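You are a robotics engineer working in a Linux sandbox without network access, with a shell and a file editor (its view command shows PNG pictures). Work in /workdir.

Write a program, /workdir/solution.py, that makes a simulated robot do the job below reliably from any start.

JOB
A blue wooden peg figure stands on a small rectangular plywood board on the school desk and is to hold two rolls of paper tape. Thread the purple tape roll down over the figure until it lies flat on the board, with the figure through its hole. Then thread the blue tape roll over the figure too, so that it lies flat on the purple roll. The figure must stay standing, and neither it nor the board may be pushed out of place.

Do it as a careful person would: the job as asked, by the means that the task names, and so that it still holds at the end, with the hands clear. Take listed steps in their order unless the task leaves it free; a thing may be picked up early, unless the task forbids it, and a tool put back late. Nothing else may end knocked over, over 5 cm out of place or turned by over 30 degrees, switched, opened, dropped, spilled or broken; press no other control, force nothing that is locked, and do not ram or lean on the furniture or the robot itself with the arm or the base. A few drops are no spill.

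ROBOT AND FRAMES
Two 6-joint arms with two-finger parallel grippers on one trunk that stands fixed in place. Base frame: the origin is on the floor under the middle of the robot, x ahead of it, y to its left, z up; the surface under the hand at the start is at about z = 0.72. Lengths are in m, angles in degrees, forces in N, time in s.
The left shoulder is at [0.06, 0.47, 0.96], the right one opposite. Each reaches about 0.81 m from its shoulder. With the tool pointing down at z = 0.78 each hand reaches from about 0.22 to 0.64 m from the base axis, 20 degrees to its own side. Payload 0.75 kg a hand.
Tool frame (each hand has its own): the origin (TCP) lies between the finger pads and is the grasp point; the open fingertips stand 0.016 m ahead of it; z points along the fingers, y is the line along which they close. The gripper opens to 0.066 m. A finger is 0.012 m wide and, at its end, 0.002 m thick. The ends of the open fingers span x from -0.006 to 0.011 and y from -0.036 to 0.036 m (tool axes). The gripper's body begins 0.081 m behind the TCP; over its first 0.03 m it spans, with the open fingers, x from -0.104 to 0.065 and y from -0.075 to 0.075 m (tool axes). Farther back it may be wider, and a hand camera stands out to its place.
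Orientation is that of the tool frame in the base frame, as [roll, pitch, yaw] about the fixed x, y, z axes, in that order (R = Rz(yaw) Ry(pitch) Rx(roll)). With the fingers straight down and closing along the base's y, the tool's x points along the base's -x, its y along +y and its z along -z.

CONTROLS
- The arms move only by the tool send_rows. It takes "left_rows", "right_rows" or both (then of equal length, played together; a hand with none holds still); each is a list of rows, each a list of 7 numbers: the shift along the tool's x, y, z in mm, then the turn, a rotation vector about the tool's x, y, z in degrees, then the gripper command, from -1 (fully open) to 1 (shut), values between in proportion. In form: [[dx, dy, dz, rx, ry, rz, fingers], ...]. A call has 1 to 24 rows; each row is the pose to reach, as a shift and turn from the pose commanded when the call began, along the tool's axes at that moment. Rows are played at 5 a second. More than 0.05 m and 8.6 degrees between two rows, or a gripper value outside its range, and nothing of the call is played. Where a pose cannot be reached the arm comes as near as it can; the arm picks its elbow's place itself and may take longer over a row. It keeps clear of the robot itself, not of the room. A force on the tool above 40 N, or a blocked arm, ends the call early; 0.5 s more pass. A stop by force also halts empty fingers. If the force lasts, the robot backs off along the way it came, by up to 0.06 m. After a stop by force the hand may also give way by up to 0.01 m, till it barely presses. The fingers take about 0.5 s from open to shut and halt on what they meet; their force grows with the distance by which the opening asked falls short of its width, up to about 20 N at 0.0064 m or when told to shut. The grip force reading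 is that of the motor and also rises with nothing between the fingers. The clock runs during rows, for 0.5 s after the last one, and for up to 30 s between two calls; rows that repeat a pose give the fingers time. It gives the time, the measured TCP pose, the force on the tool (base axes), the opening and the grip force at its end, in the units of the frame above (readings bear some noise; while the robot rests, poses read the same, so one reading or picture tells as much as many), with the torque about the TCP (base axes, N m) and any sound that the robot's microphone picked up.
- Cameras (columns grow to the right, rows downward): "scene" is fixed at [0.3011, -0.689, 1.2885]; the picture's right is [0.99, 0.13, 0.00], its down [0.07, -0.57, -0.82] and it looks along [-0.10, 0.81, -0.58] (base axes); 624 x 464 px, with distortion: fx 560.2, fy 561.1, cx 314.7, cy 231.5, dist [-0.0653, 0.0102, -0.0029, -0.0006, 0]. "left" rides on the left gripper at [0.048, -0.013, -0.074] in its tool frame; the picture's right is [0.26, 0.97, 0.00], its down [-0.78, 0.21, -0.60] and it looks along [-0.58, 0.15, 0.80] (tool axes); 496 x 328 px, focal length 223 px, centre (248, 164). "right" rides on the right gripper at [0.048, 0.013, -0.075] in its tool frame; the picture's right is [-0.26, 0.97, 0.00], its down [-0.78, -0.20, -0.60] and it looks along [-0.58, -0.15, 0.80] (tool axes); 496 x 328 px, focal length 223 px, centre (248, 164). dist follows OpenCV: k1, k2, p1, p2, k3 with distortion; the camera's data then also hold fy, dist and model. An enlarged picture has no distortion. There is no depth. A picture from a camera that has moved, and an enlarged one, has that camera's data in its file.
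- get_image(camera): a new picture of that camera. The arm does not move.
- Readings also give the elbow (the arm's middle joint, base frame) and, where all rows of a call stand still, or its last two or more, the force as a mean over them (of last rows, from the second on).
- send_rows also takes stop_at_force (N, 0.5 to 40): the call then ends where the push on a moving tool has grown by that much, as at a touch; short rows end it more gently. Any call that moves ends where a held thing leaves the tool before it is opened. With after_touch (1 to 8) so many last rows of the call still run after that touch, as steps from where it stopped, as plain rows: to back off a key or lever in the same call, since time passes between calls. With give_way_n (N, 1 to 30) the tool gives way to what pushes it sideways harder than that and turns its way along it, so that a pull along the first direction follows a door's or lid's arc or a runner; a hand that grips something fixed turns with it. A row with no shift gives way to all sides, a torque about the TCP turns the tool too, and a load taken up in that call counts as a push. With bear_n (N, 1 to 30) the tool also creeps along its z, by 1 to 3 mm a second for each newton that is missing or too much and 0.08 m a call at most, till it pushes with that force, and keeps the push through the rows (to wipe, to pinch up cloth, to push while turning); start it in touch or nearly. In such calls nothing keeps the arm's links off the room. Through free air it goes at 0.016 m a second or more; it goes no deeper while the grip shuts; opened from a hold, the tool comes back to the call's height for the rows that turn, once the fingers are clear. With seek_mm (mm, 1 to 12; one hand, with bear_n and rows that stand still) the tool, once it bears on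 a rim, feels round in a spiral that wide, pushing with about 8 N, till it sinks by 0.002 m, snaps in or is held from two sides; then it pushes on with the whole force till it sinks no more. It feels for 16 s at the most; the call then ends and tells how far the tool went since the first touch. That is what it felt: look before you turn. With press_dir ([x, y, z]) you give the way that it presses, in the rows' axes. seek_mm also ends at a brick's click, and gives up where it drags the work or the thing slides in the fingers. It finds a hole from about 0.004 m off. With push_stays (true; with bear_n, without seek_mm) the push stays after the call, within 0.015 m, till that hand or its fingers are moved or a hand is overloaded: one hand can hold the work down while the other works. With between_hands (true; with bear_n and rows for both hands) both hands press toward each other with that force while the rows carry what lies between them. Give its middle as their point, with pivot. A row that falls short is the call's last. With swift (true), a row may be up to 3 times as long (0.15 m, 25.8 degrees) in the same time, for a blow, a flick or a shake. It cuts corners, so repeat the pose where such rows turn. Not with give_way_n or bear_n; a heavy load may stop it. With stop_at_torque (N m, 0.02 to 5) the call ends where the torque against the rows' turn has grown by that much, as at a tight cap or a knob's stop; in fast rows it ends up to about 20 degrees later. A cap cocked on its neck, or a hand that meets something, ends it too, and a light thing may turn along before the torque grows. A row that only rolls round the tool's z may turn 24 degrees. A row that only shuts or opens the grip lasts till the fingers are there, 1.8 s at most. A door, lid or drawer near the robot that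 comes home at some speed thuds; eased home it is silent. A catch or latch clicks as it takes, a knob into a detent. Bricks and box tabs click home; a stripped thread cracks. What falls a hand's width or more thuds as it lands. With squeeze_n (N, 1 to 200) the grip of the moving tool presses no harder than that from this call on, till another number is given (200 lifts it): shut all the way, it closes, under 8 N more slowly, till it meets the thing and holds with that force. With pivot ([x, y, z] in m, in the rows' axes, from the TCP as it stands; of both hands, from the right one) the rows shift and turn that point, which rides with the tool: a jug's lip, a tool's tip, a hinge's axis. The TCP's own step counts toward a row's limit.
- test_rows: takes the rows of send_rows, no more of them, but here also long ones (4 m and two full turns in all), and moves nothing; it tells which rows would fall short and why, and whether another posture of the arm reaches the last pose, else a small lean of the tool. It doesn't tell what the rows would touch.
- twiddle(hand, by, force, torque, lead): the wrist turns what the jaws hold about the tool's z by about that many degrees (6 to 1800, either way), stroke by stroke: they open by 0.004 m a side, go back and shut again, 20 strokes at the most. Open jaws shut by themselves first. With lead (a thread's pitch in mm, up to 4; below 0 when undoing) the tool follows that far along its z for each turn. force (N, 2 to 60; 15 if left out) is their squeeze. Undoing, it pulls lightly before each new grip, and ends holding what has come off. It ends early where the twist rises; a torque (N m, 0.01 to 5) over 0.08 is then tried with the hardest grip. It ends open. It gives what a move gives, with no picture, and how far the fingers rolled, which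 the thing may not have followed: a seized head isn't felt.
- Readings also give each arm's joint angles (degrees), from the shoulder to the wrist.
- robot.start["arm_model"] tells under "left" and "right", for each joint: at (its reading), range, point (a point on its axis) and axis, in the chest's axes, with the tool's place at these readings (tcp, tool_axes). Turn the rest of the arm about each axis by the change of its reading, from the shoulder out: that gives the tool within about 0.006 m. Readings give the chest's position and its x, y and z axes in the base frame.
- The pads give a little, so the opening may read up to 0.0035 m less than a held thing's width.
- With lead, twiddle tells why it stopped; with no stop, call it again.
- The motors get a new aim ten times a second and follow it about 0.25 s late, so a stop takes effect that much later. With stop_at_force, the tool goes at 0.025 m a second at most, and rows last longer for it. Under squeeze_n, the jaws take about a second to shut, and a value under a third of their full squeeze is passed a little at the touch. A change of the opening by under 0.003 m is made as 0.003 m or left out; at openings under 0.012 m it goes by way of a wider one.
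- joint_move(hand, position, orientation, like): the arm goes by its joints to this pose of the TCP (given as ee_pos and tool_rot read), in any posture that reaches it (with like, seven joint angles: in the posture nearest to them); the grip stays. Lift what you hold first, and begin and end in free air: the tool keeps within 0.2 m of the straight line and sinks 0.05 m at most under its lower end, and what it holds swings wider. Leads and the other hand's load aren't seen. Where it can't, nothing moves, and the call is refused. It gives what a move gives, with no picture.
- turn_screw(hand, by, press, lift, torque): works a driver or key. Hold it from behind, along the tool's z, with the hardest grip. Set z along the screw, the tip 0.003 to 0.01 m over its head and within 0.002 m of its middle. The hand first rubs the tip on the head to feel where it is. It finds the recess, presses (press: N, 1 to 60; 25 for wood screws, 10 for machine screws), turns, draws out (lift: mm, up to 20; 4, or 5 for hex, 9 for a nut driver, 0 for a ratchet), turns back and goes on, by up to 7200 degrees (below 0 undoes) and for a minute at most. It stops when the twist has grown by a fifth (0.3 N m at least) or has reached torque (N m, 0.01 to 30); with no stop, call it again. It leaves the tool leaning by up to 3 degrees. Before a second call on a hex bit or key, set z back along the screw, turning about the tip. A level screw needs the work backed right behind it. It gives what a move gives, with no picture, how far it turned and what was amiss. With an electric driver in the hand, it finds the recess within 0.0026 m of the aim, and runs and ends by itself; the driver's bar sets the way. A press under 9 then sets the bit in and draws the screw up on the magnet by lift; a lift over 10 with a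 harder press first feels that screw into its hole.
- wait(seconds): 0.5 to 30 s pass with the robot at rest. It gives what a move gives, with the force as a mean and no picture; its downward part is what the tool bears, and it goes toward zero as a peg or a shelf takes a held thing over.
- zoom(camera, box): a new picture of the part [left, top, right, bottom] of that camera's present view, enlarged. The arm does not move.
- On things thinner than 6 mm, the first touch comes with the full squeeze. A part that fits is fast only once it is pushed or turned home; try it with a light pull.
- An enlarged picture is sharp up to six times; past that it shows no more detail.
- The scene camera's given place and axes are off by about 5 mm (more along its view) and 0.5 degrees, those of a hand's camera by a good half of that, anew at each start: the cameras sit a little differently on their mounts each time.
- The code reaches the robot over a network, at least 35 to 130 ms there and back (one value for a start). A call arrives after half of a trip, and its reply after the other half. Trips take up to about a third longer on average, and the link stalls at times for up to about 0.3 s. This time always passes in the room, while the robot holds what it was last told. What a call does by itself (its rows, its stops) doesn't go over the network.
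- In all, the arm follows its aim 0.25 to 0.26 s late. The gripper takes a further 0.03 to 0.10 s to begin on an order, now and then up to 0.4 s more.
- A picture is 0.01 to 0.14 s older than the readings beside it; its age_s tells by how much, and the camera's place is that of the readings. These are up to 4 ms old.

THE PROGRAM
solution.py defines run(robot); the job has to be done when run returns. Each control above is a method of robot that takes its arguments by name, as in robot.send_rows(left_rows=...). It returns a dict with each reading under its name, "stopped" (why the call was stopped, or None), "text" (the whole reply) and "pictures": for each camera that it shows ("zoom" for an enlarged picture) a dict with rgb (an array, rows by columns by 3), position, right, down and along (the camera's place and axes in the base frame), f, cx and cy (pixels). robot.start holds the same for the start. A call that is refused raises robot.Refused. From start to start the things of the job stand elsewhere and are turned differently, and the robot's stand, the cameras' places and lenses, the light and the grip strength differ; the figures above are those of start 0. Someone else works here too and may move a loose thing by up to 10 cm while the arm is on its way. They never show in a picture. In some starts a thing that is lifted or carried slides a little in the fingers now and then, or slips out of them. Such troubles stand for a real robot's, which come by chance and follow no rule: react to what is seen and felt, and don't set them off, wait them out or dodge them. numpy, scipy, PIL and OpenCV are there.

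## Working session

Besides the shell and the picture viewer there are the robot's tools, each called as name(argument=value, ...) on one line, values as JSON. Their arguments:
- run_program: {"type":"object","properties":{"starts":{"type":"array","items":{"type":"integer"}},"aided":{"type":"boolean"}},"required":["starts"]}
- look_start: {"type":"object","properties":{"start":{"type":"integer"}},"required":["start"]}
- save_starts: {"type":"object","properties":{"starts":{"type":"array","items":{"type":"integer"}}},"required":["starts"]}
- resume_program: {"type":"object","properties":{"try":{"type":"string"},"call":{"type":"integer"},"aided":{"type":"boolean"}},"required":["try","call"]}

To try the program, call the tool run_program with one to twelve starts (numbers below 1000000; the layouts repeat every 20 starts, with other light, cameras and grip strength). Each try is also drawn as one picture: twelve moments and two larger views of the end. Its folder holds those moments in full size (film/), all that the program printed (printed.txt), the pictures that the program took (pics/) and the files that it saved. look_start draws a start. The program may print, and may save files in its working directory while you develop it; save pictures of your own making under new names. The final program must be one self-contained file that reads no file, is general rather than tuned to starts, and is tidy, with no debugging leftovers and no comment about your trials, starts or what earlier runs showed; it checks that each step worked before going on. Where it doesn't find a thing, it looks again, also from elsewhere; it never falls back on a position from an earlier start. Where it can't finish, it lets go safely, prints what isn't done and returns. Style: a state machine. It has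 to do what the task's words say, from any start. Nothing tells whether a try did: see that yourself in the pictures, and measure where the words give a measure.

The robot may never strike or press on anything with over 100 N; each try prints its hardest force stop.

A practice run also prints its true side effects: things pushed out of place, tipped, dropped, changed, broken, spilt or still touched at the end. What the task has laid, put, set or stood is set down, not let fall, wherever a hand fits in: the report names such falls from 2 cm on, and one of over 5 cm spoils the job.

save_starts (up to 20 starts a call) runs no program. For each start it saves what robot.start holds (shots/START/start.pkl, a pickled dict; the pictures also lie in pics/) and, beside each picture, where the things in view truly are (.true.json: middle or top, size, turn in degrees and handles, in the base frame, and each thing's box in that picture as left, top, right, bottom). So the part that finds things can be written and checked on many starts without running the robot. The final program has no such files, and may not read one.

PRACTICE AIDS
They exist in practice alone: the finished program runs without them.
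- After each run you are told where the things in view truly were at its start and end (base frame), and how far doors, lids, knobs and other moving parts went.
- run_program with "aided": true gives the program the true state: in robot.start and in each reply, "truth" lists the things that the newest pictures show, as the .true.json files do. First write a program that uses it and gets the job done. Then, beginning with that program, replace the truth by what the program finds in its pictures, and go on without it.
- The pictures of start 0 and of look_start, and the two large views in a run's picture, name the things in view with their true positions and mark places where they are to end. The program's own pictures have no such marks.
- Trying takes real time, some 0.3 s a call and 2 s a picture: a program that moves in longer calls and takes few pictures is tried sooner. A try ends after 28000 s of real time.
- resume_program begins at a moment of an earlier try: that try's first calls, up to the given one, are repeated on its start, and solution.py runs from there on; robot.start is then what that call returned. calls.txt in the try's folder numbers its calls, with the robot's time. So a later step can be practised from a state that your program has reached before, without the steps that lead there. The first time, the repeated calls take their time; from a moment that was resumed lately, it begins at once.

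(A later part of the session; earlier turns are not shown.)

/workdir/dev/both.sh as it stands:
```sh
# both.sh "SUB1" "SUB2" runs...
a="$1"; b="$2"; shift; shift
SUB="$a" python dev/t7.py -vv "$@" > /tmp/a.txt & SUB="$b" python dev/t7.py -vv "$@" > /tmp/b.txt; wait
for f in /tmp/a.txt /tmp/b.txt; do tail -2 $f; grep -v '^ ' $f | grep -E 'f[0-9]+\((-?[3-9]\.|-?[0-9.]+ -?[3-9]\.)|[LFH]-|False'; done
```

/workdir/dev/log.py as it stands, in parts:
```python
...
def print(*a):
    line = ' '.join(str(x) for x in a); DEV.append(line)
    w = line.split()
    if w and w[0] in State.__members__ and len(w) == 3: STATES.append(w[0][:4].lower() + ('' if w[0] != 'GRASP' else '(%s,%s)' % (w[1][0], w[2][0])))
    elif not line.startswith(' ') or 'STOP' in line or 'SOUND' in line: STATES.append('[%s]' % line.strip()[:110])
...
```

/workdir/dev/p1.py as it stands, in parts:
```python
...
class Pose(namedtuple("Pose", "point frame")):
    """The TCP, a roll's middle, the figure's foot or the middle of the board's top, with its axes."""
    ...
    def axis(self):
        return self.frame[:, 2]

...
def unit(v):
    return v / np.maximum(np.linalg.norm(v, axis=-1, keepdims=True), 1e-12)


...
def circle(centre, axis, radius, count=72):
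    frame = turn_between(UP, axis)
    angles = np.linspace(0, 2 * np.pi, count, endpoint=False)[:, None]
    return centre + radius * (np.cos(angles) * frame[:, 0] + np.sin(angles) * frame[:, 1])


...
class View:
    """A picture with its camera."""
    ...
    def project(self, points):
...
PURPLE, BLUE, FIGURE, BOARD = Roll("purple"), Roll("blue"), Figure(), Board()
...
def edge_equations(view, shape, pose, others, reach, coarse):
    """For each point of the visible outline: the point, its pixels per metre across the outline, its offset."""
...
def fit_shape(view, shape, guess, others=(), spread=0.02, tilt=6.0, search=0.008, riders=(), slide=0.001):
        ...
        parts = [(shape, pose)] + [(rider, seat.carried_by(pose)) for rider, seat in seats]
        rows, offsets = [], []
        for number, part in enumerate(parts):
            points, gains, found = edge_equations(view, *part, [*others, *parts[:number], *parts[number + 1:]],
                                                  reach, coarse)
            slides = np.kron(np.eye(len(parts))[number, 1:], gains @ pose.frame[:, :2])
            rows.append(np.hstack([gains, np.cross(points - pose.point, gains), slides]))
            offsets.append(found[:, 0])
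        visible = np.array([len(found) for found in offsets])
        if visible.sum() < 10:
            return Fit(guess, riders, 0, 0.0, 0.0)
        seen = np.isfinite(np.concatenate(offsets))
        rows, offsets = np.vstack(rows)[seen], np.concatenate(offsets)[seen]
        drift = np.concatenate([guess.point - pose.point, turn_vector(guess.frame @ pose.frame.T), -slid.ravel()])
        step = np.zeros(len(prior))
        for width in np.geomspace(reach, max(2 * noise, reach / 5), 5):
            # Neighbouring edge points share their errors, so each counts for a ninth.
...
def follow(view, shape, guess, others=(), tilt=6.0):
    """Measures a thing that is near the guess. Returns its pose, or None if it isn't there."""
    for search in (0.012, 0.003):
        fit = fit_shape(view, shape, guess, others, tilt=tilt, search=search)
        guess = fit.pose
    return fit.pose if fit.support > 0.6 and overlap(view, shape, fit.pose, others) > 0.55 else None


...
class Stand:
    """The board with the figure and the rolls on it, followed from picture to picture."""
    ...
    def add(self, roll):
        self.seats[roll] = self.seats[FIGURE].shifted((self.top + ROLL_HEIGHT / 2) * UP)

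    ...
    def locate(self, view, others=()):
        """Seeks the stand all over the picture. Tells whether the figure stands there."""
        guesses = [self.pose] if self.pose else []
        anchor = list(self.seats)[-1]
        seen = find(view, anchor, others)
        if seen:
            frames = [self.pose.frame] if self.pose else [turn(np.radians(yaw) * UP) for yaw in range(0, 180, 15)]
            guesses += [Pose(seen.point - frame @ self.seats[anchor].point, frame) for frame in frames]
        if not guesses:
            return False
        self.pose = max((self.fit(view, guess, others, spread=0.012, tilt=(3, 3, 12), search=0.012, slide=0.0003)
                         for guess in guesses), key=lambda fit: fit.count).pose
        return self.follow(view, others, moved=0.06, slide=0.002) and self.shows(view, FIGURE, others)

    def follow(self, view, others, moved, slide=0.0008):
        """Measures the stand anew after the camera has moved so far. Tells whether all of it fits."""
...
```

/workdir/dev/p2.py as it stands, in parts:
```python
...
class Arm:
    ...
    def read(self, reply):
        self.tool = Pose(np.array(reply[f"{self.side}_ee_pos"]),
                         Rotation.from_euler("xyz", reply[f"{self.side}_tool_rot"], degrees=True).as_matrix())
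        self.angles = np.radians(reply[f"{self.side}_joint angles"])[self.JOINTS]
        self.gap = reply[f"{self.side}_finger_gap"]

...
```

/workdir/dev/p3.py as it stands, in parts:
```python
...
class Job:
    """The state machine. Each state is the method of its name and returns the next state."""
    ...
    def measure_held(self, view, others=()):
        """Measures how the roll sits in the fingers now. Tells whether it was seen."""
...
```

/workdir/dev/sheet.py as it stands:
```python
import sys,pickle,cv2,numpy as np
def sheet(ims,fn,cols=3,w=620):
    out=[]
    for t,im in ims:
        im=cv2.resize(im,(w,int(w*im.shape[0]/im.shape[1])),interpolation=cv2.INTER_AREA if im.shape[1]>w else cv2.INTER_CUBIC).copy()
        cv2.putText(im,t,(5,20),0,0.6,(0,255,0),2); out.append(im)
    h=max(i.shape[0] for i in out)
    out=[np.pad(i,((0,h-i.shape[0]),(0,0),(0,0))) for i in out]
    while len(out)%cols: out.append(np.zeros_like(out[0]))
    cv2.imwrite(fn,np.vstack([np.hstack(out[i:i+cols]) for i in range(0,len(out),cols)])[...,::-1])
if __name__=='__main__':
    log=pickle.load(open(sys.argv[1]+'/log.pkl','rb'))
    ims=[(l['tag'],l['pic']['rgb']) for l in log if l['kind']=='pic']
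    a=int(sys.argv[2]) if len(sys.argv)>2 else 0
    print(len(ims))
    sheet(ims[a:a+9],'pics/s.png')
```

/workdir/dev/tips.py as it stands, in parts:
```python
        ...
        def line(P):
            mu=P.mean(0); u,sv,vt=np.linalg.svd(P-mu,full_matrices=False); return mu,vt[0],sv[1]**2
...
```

View /workdir/pics/s.png

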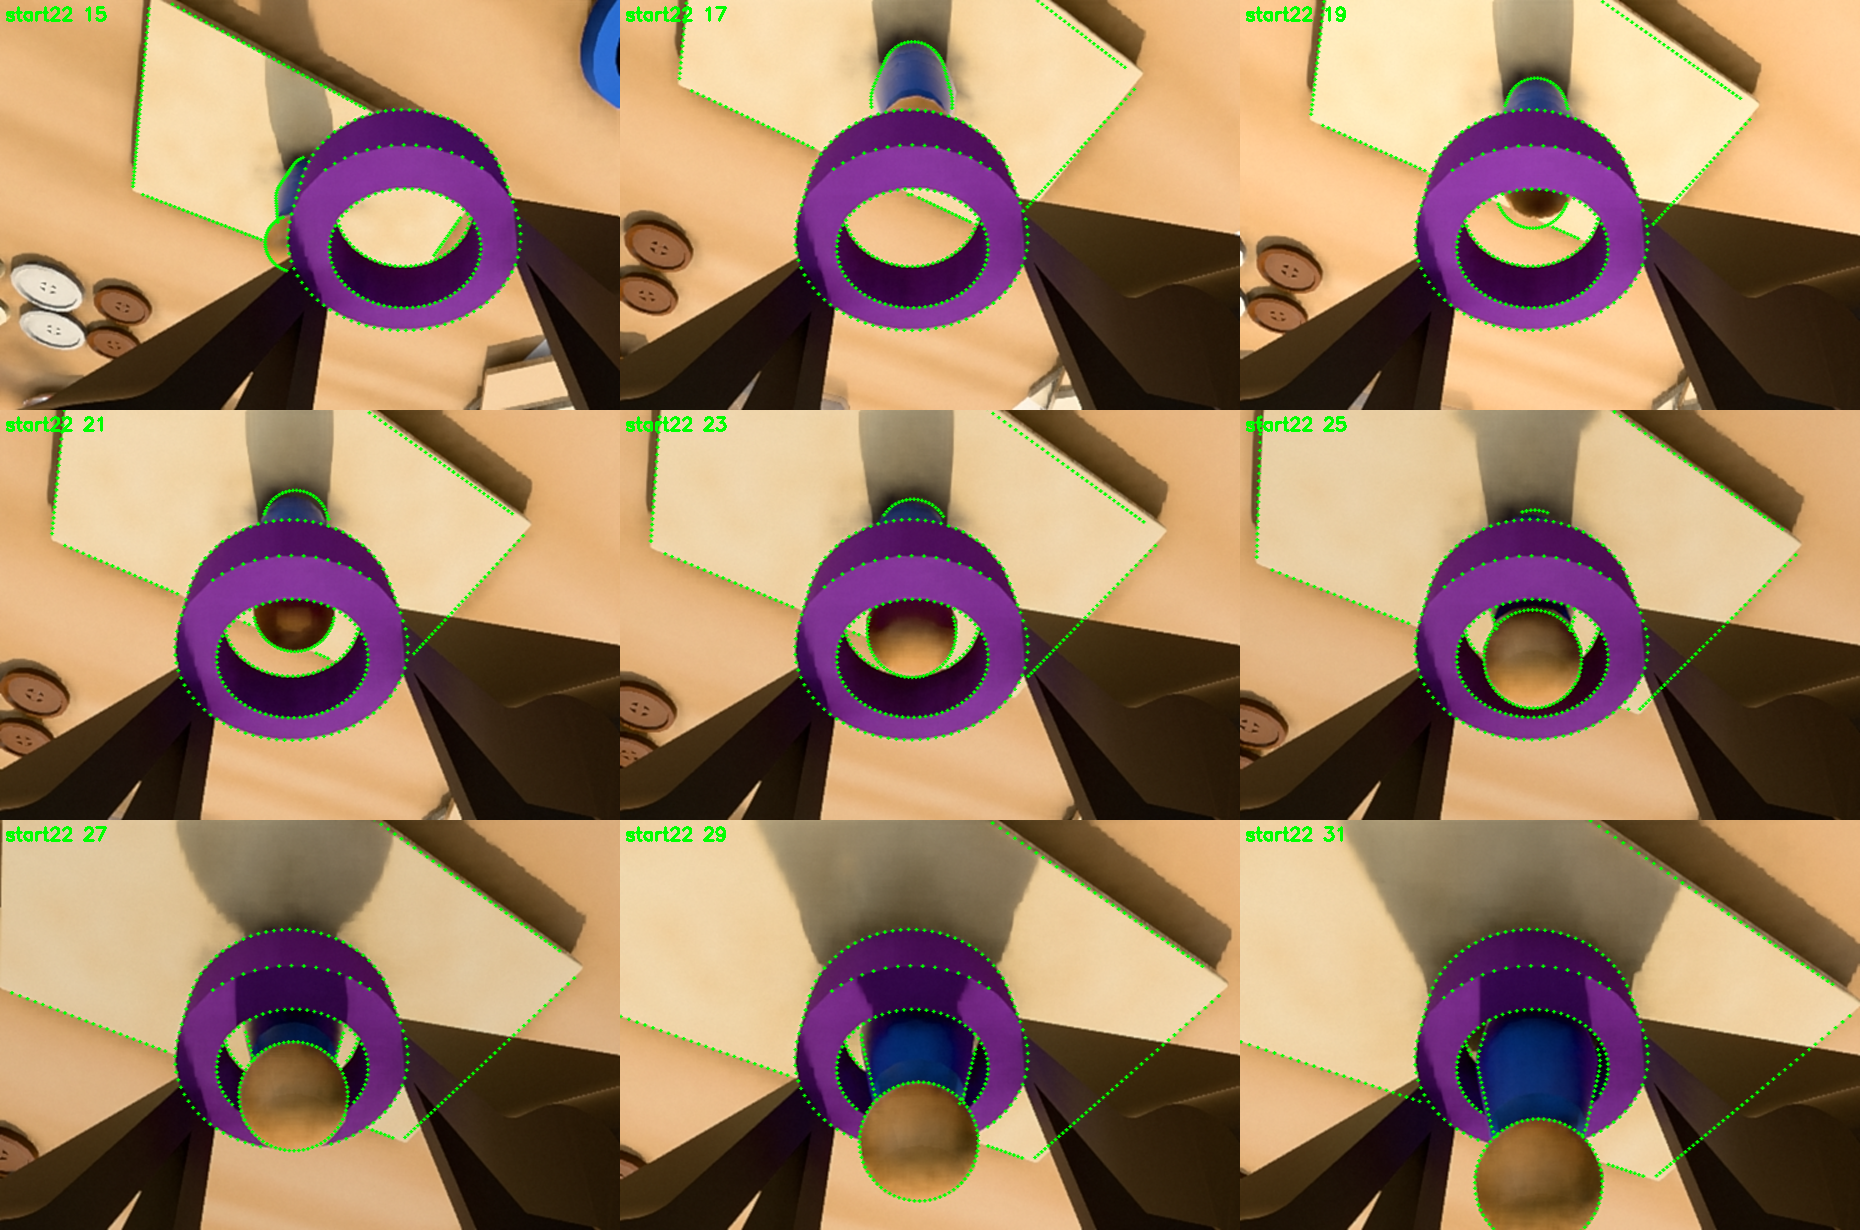

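```bash
cd /workdir; cat dev/dbg.py; cat > dev/t10.py <<'E'
import sys,pickle; sys.path.insert(0,'dev')
import numpy as np, cv2
np.set_printoptions(precision=1,suppress=True,linewidth=220,sign=' ',floatmode='fixed')
src=''.join(open('dev/'+f).read() for f in ('p1.py','p2.py','p3.py'))
src=src.replace("        visible = np.array([len(found)","        HOOK(view,parts,others,reach,coarse)\n        visible = np.array([len(found)")
G={'print':lambda *a:None}; exec(src,G); globals().update({k:v for k,v in G.items() if k!='print' and not k.startswith('__')})
from sheet import sheet
ims=[]; ON=[False]
def HOOK(view,parts,others,reach,coarse):
    if not ON[0] or len(parts)<2: return
    z=620/view.size[0]; im=cv2.resize(view.rgb,None,fx=z,fy=z).copy()
    for n,(s,p) in enumerate(parts):
        pts,g,f=edge_equations(view,s,p,[*others,*parts[:n],*parts[n+1:]],reach,coarse)
        px=view.project(pts)
        for P,q,G_,o in zip(pts,px,g,f[:,0]):
            cv2.circle(im,tuple(((q+.5)*z).astype(int).tolist()),1,(0,255,0),-1)
            if np.isfinite(o):
                d=view.project(P+unit(G_)*1e-4)-q; d=unit(d)
                cv2.line(im,tuple(((q+.5)*z).astype(int).tolist()),tuple(((q+d*o+.5)*z).astype(int).tolist()),(255,0,0),1)
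    ims.append(('%d %s'%(reach,coarse),im))
G['HOOK']=HOOK
log={l['call']:l for l in pickle.load(open(sys.argv[1]+'/log.pkl','rb'))}
class A: pass
job=Job.__new__(Job); job.stand=Stand(); job.arm=A()
calls=[int(a) for a in sys.argv[2:]]
if 'b' in sys.argv[0]: pass
import os
if os.environ.get('BLUE'): job.stand.add(PURPLE)
job.arm.held=Pose(*log[calls[0]]['held']); last=None
for c in calls:
    l=log[c]; v=View(l['pic']); v.origin=l['origin']; job.arm.tool=Pose(*l['tool'])
    job.measure_held(v); oth=[(job.roll,job.carried)]; ON[0]=c==calls[-1]
    print(c,v.size,job.stand.locate(v,oth) if last is None else job.stand.follow(v,oth,np.linalg.norm(l['tool'][0]-last)),np.degrees(job.stand.pose.axis[:2]),job.stand.pose.point*1000,job.stand.seats[FIGURE].point*1000); last=l['tool'][0]
sheet(ims[-9:],'pics/s.png')
E
python dev/t10.py runs/010_start22 15 17
```

```text
import sys; sys.path.insert(0,'dev')
from sheet import sheet
def draw(view,items,zoom=2):
    import cv2,numpy as np
    from p1 import hidden
    im=cv2.resize(view.rgb,None,fx=zoom,fy=zoom,interpolation=cv2.INTER_CUBIC)
    for shape,pose in items:
        for o in shape.outlines(view,pose):
            if not len(o.points): continue
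            h=hidden(view,o.points,shape,pose,-0.0007)
            for s2,p2 in items:
                if s2 is not shape: h|=hidden(view,o.points,s2,p2,0.001)
            for (u,v),n in zip(view.project(o.points)[~h],o.normals[~h]):
                a=((u+.5)*zoom-.5,(v+.5)*zoom-.5)
                cv2.circle(im,(int(a[0]*16),int(a[1]*16)),20,(0,255,0),-1,cv2.LINE_AA,4)
    return im
15 [ 496  328] True [-1.4 -1.5] [416.7 -94.9 731.2] [ 0.7  4.0  0.0]
17 [ 496  328] True [ 2.2 -0.5] [415.2 -98.2 729.2] [ 0.6  3.0  0.0]
```

View /workdir/pics/s.png

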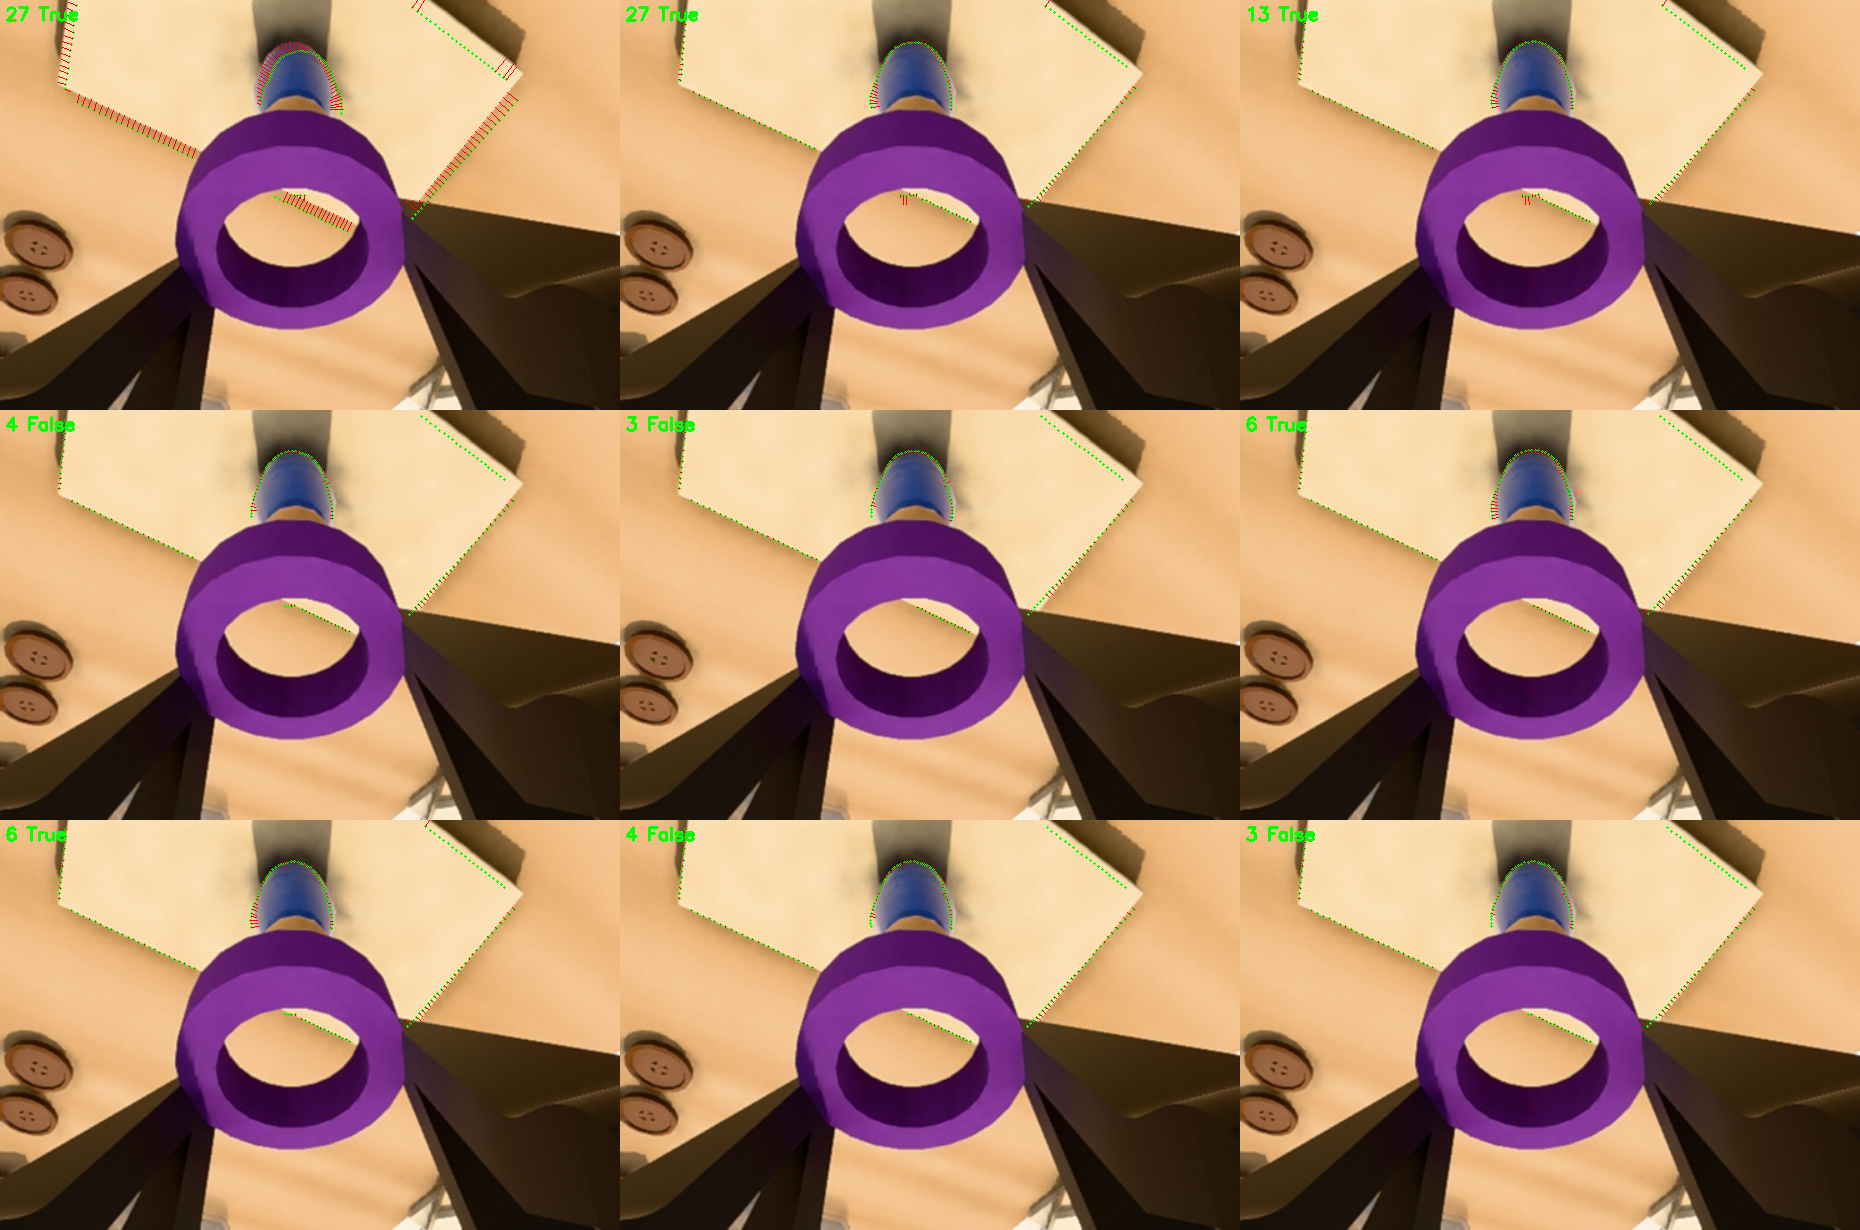

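```bash
cd /workdir; time sh dev/both.sh "moved=0.06, slide=0.002=>moved=0.06, slide=0.001" "moved=0.06, slide=0.002=>moved=0.06, slide=0.001;4) > 0.35 *=>4) > 0.22 *" runs/009* runs/010* runs/008* | cut -c1-260
```

```text
n 327 mean [-0.4  0.1  0.5] rms [0.86, 0.62, 0.7] max [ 2.4  2.7  2.4]
h 75 [-0.2  0.3  0.6] [ 0.7  0.9  0.5] h 60 [-0.6  0.3  0.8] [ 0.4  0.5  0.5] h 47 [-1.2  0.2  0.7] [ 0.6  0.4  0.3] h 35 [-0.8  0.1  0.5] [ 0.6  0.5  0.5] h 20 [-0.3 -0.0  0.4] [ 0.6  0.4  0.3] h 0 [ 0.3 -0.4  0.1] [ 0.8  0.5  0.4] 
010_start19 r lean 9 15:L- l113(-2.4 2.0 0.9) f85(-0.5 2.4 0.5) f84(-0.1 1.7 0.8) f64(-0.5 0.1 0.6) f51(-0.8 0.2 -0.2) f41(-0.7 0.3 0.3) f40(-0.1 -0.4 0.1) f26(0.2 0.1 0.2) f14(0.4 -0.6 -0.5) f9(0.9 0.0 0.1) INSPECT True [True]
008_start10 r lean 21 l97(-0.1 -0.1 -0.9) f104(0.0 0.0 1.5) f141(-3.3 2.1 1.6) 
008_start2 r lean 9 15:L- 17:L- 19:L- 
008_start7 r lean 10 l102(0.2 0.9 0.6) f110(-2.0 0.2 0.6) f143(3.9 -5.3 0.4) f82(0.0 -0.1 0.8) f82(-0.1 0.0 0.7) f64(-0.8 0.4 0.8) f53(-0.2 0.2 1.2) f41(-0.5 0.4 0.5) f31(-0.5 0.4 0.4) f19(1.0 0.5 -0.3) f13(0.9 -0.9 -0.4) f8(-0.1 -0.4 0.9) INSPECT True [True]
008_start8 r lean 29 l93(-1.1 0.3 1.2) f109(0.1 1.4 1.3) f142(-3.2 2.3 3.5) f86(-0.4 0.2 0.9) f99(-1.3 0.0 1.1) f110(0.1 0.3 0.9) f83(-0.9 0.4 1.6) f64(-1.1 0.4 2.4) f49(-1.8 0.2 -0.2) f38(-1.3 0.4 0.5) f25(-0.1 -0.7 -0.3) f14(0.1 -0.5 -0.0) f8(0.9 -1.0 0.0) I
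n 318 mean [-0.4  0.1  0.5] rms [0.87, 0.56, 0.72] max [ 2.4  2.3  2.3]
h 75 [-0.2  0.2  0.6] [ 0.7  0.7  0.5] h 60 [-0.6  0.3  0.8] [ 0.4  0.5  0.5] h 47 [-1.2  0.1  0.7] [ 0.6  0.4  0.3] h 35 [-0.8  0.1  0.6] [ 0.6  0.5  0.5] h 20 [-0.3 -0.0  0.4] [ 0.6  0.4  0.4] h 0 [ 0.2 -0.4  0.2] [ 0.8  0.5  0.5] 
010_start19 r lean 9 l92(37.2 -129.5 -13.0) 17:F- 19:L- 21:L- 23:L- 25:L- 27:L- 29:L- 31:L- 33:L- 35:L- 
008_start10 r lean 21 l97(-0.1 -0.1 -0.9) f104(0.0 0.0 1.5) f141(-3.3 2.0 1.6) 
008_start2 r lean 9 15:L- 17:L- 19:L- 
008_start7 r lean 10 l102(0.2 0.9 0.6) f110(-2.0 0.2 0.6) f143(3.8 -5.3 0.4) f82(0.0 -0.1 0.8) f82(-0.1 0.0 0.7) f64(-0.8 0.4 0.8) f53(-0.2 0.2 1.2) f41(-0.5 0.4 0.5) f31(-0.5 0.5 0.4) f19(0.9 0.5 -0.3) f13(0.9 -0.9 -0.4) f8(-0.1 -0.4 0.9) INSPECT True [True]
008_start8 r lean 29 l93(-1.1 0.3 1.2) f109(0.1 1.4 1.3) f142(-3.2 2.3 3.5) f86(-0.4 0.2 0.9) f99(-1.3 0.0 1.1) f110(0.1 0.3 0.9) f83(-0.9 0.4 1.6) f64(-1.1 0.4 2.3) f49(-1.8 0.2 -0.2) f38(-1.3 0.3 0.4) f25(-0.4 -0.6 -0.2) f15(-0.2 -0.4 0.1) f8(0.5 -0.9 0.1) I
real	1m49.606s
user	3m37.020s
sys	0m0.287s
```

```bash
cd /workdir; sed -i 's/moved=0.06, slide=0.002)/moved=0.06, slide=0.001)/' dev/p1.py; SUB="4) > 0.35 *=>4) > 0.22 *" python dev/t7.py -v -vv runs/010_start19 | head -8 | cut -c1-200; python dev/t7.py -vv runs/010_start19 | head -8 | cut -c1-200; python dev/t7.py -vv runs/008_start2 | head -18 | cut -c1-200
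```

```text
   partsup [0.47, 0.95] [38, 19]
   shows glossy blue True 0.95 19 0.89 [-0.1 -0.3  0.0] 0.1
   partsup [0.08, 0.0] [63, 0]
   partsup [0.01, 0.84] [94, 49]
   partsup [0.02, 0.84] [99, 45]
   partsup [0.02, 1.0] [60, 56]
   partsup [0.05, 0.61] [77, 80]
   partsup [0.05, 0.66] [81, 79]
   partsup [0.16, 1.0] [57, 18]
   partsup [0.73, 0.73] [116, 139]
   shows glossy blue True 0.74 103 0.88 [ 0.2 -0.1 -0.8] 0.3
   partsup [0.97, 0.59] [109, 44]
   partsup [0.94, 0.73] [112, 48]
   partsup [0.65, 1.0] [105, 55]
   partsup [0.6, 0.72] [111, 64]
   partsup [0.62, 0.62] [114, 79]
008_start2 r lean 9 15:L- 17:L- 19:L- 
   partsup [1.0, 0.79] [83, 113]
   shows glossy blue True 0.78 87 0.76 [-0.1  0.1  0.1] 0.2
   partsup [1.0, 0.88] [109, 110]
   partsup [0.87, 0.77] [134, 96]
   partsup [0.92, 0.85] [103, 72]
   partsup [1.0, 0.73] [81, 99]
   partsup [1.0, 0.9] [101, 116]
   partsup [0.86, 0.75] [133, 97]
   partsup [0.91, 0.86] [104, 72]
   partsup [1.0, 0.73] [82, 107]
   partsup [1.0, 0.92] [99, 115]
   partsup [0.86, 0.82] [132, 97]
   partsup [0.92, 0.9] [106, 58]
   partsup [1.0, 0.73] [82, 107]
   partsup [1.0, 0.9] [98, 117]
   partsup [0.86, 0.78] [133, 100]
   partsup [0.92, 0.84] [105, 64]/workdir/dev/t7.py:62: RuntimeWarning: Mean of empty slice.
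  m=(e[:,0]>=lo)&(e[:,0]<hi); print('h',lo,e[m,1:].mean(0),e[m,1:].std(0),end=' ')
numpy/_core/_methods.py:136: RuntimeWarning: invalid value encountered in divide
  ret = um.true_divide(
numpy/_core/_methods.py:222: RuntimeWarning: Degrees of freedom <= 0 for slice
  ret = _var(a, axis=axis, dtype=dtype, out=out, ddof=ddof,
numpy/_core/_methods.py:180: RuntimeWarning: invalid value encountered in divide
  arrmean = um.true_divide(arrmean, div, out=arrmean,
numpy/_core/_methods.py:211: RuntimeWarning: invalid value encountered in divide
  ret = um.true_divide(
/workdir/dev/t7.py:62: RuntimeWarning: Mean of empty slice.
  m=(e[:,0]>=lo)&(e[:,0]<hi); print('h',lo,e[m,1:].mean(0),e[m,1:].std(0),end=' ')
numpy/_core/_methods.py:136: RuntimeWarning: invalid value encountered in divide
  ret = um.true_divide(
numpy/_core/_methods.py:222: RuntimeWarning: Degrees of freedom <= 0 for slice
  ret = _var(a, axis=axis, dtype=dtype, out=out, ddof=ddof,
numpy/_core/_methods.py:180: RuntimeWarning: invalid value encountered in divide
  arrmean = um.true_divide(arrmean, div, out=arrmean,
numpy/_core/_methods.py:211: RuntimeWarning: invalid value encountered in divide
  ret = um.true_divide(
```

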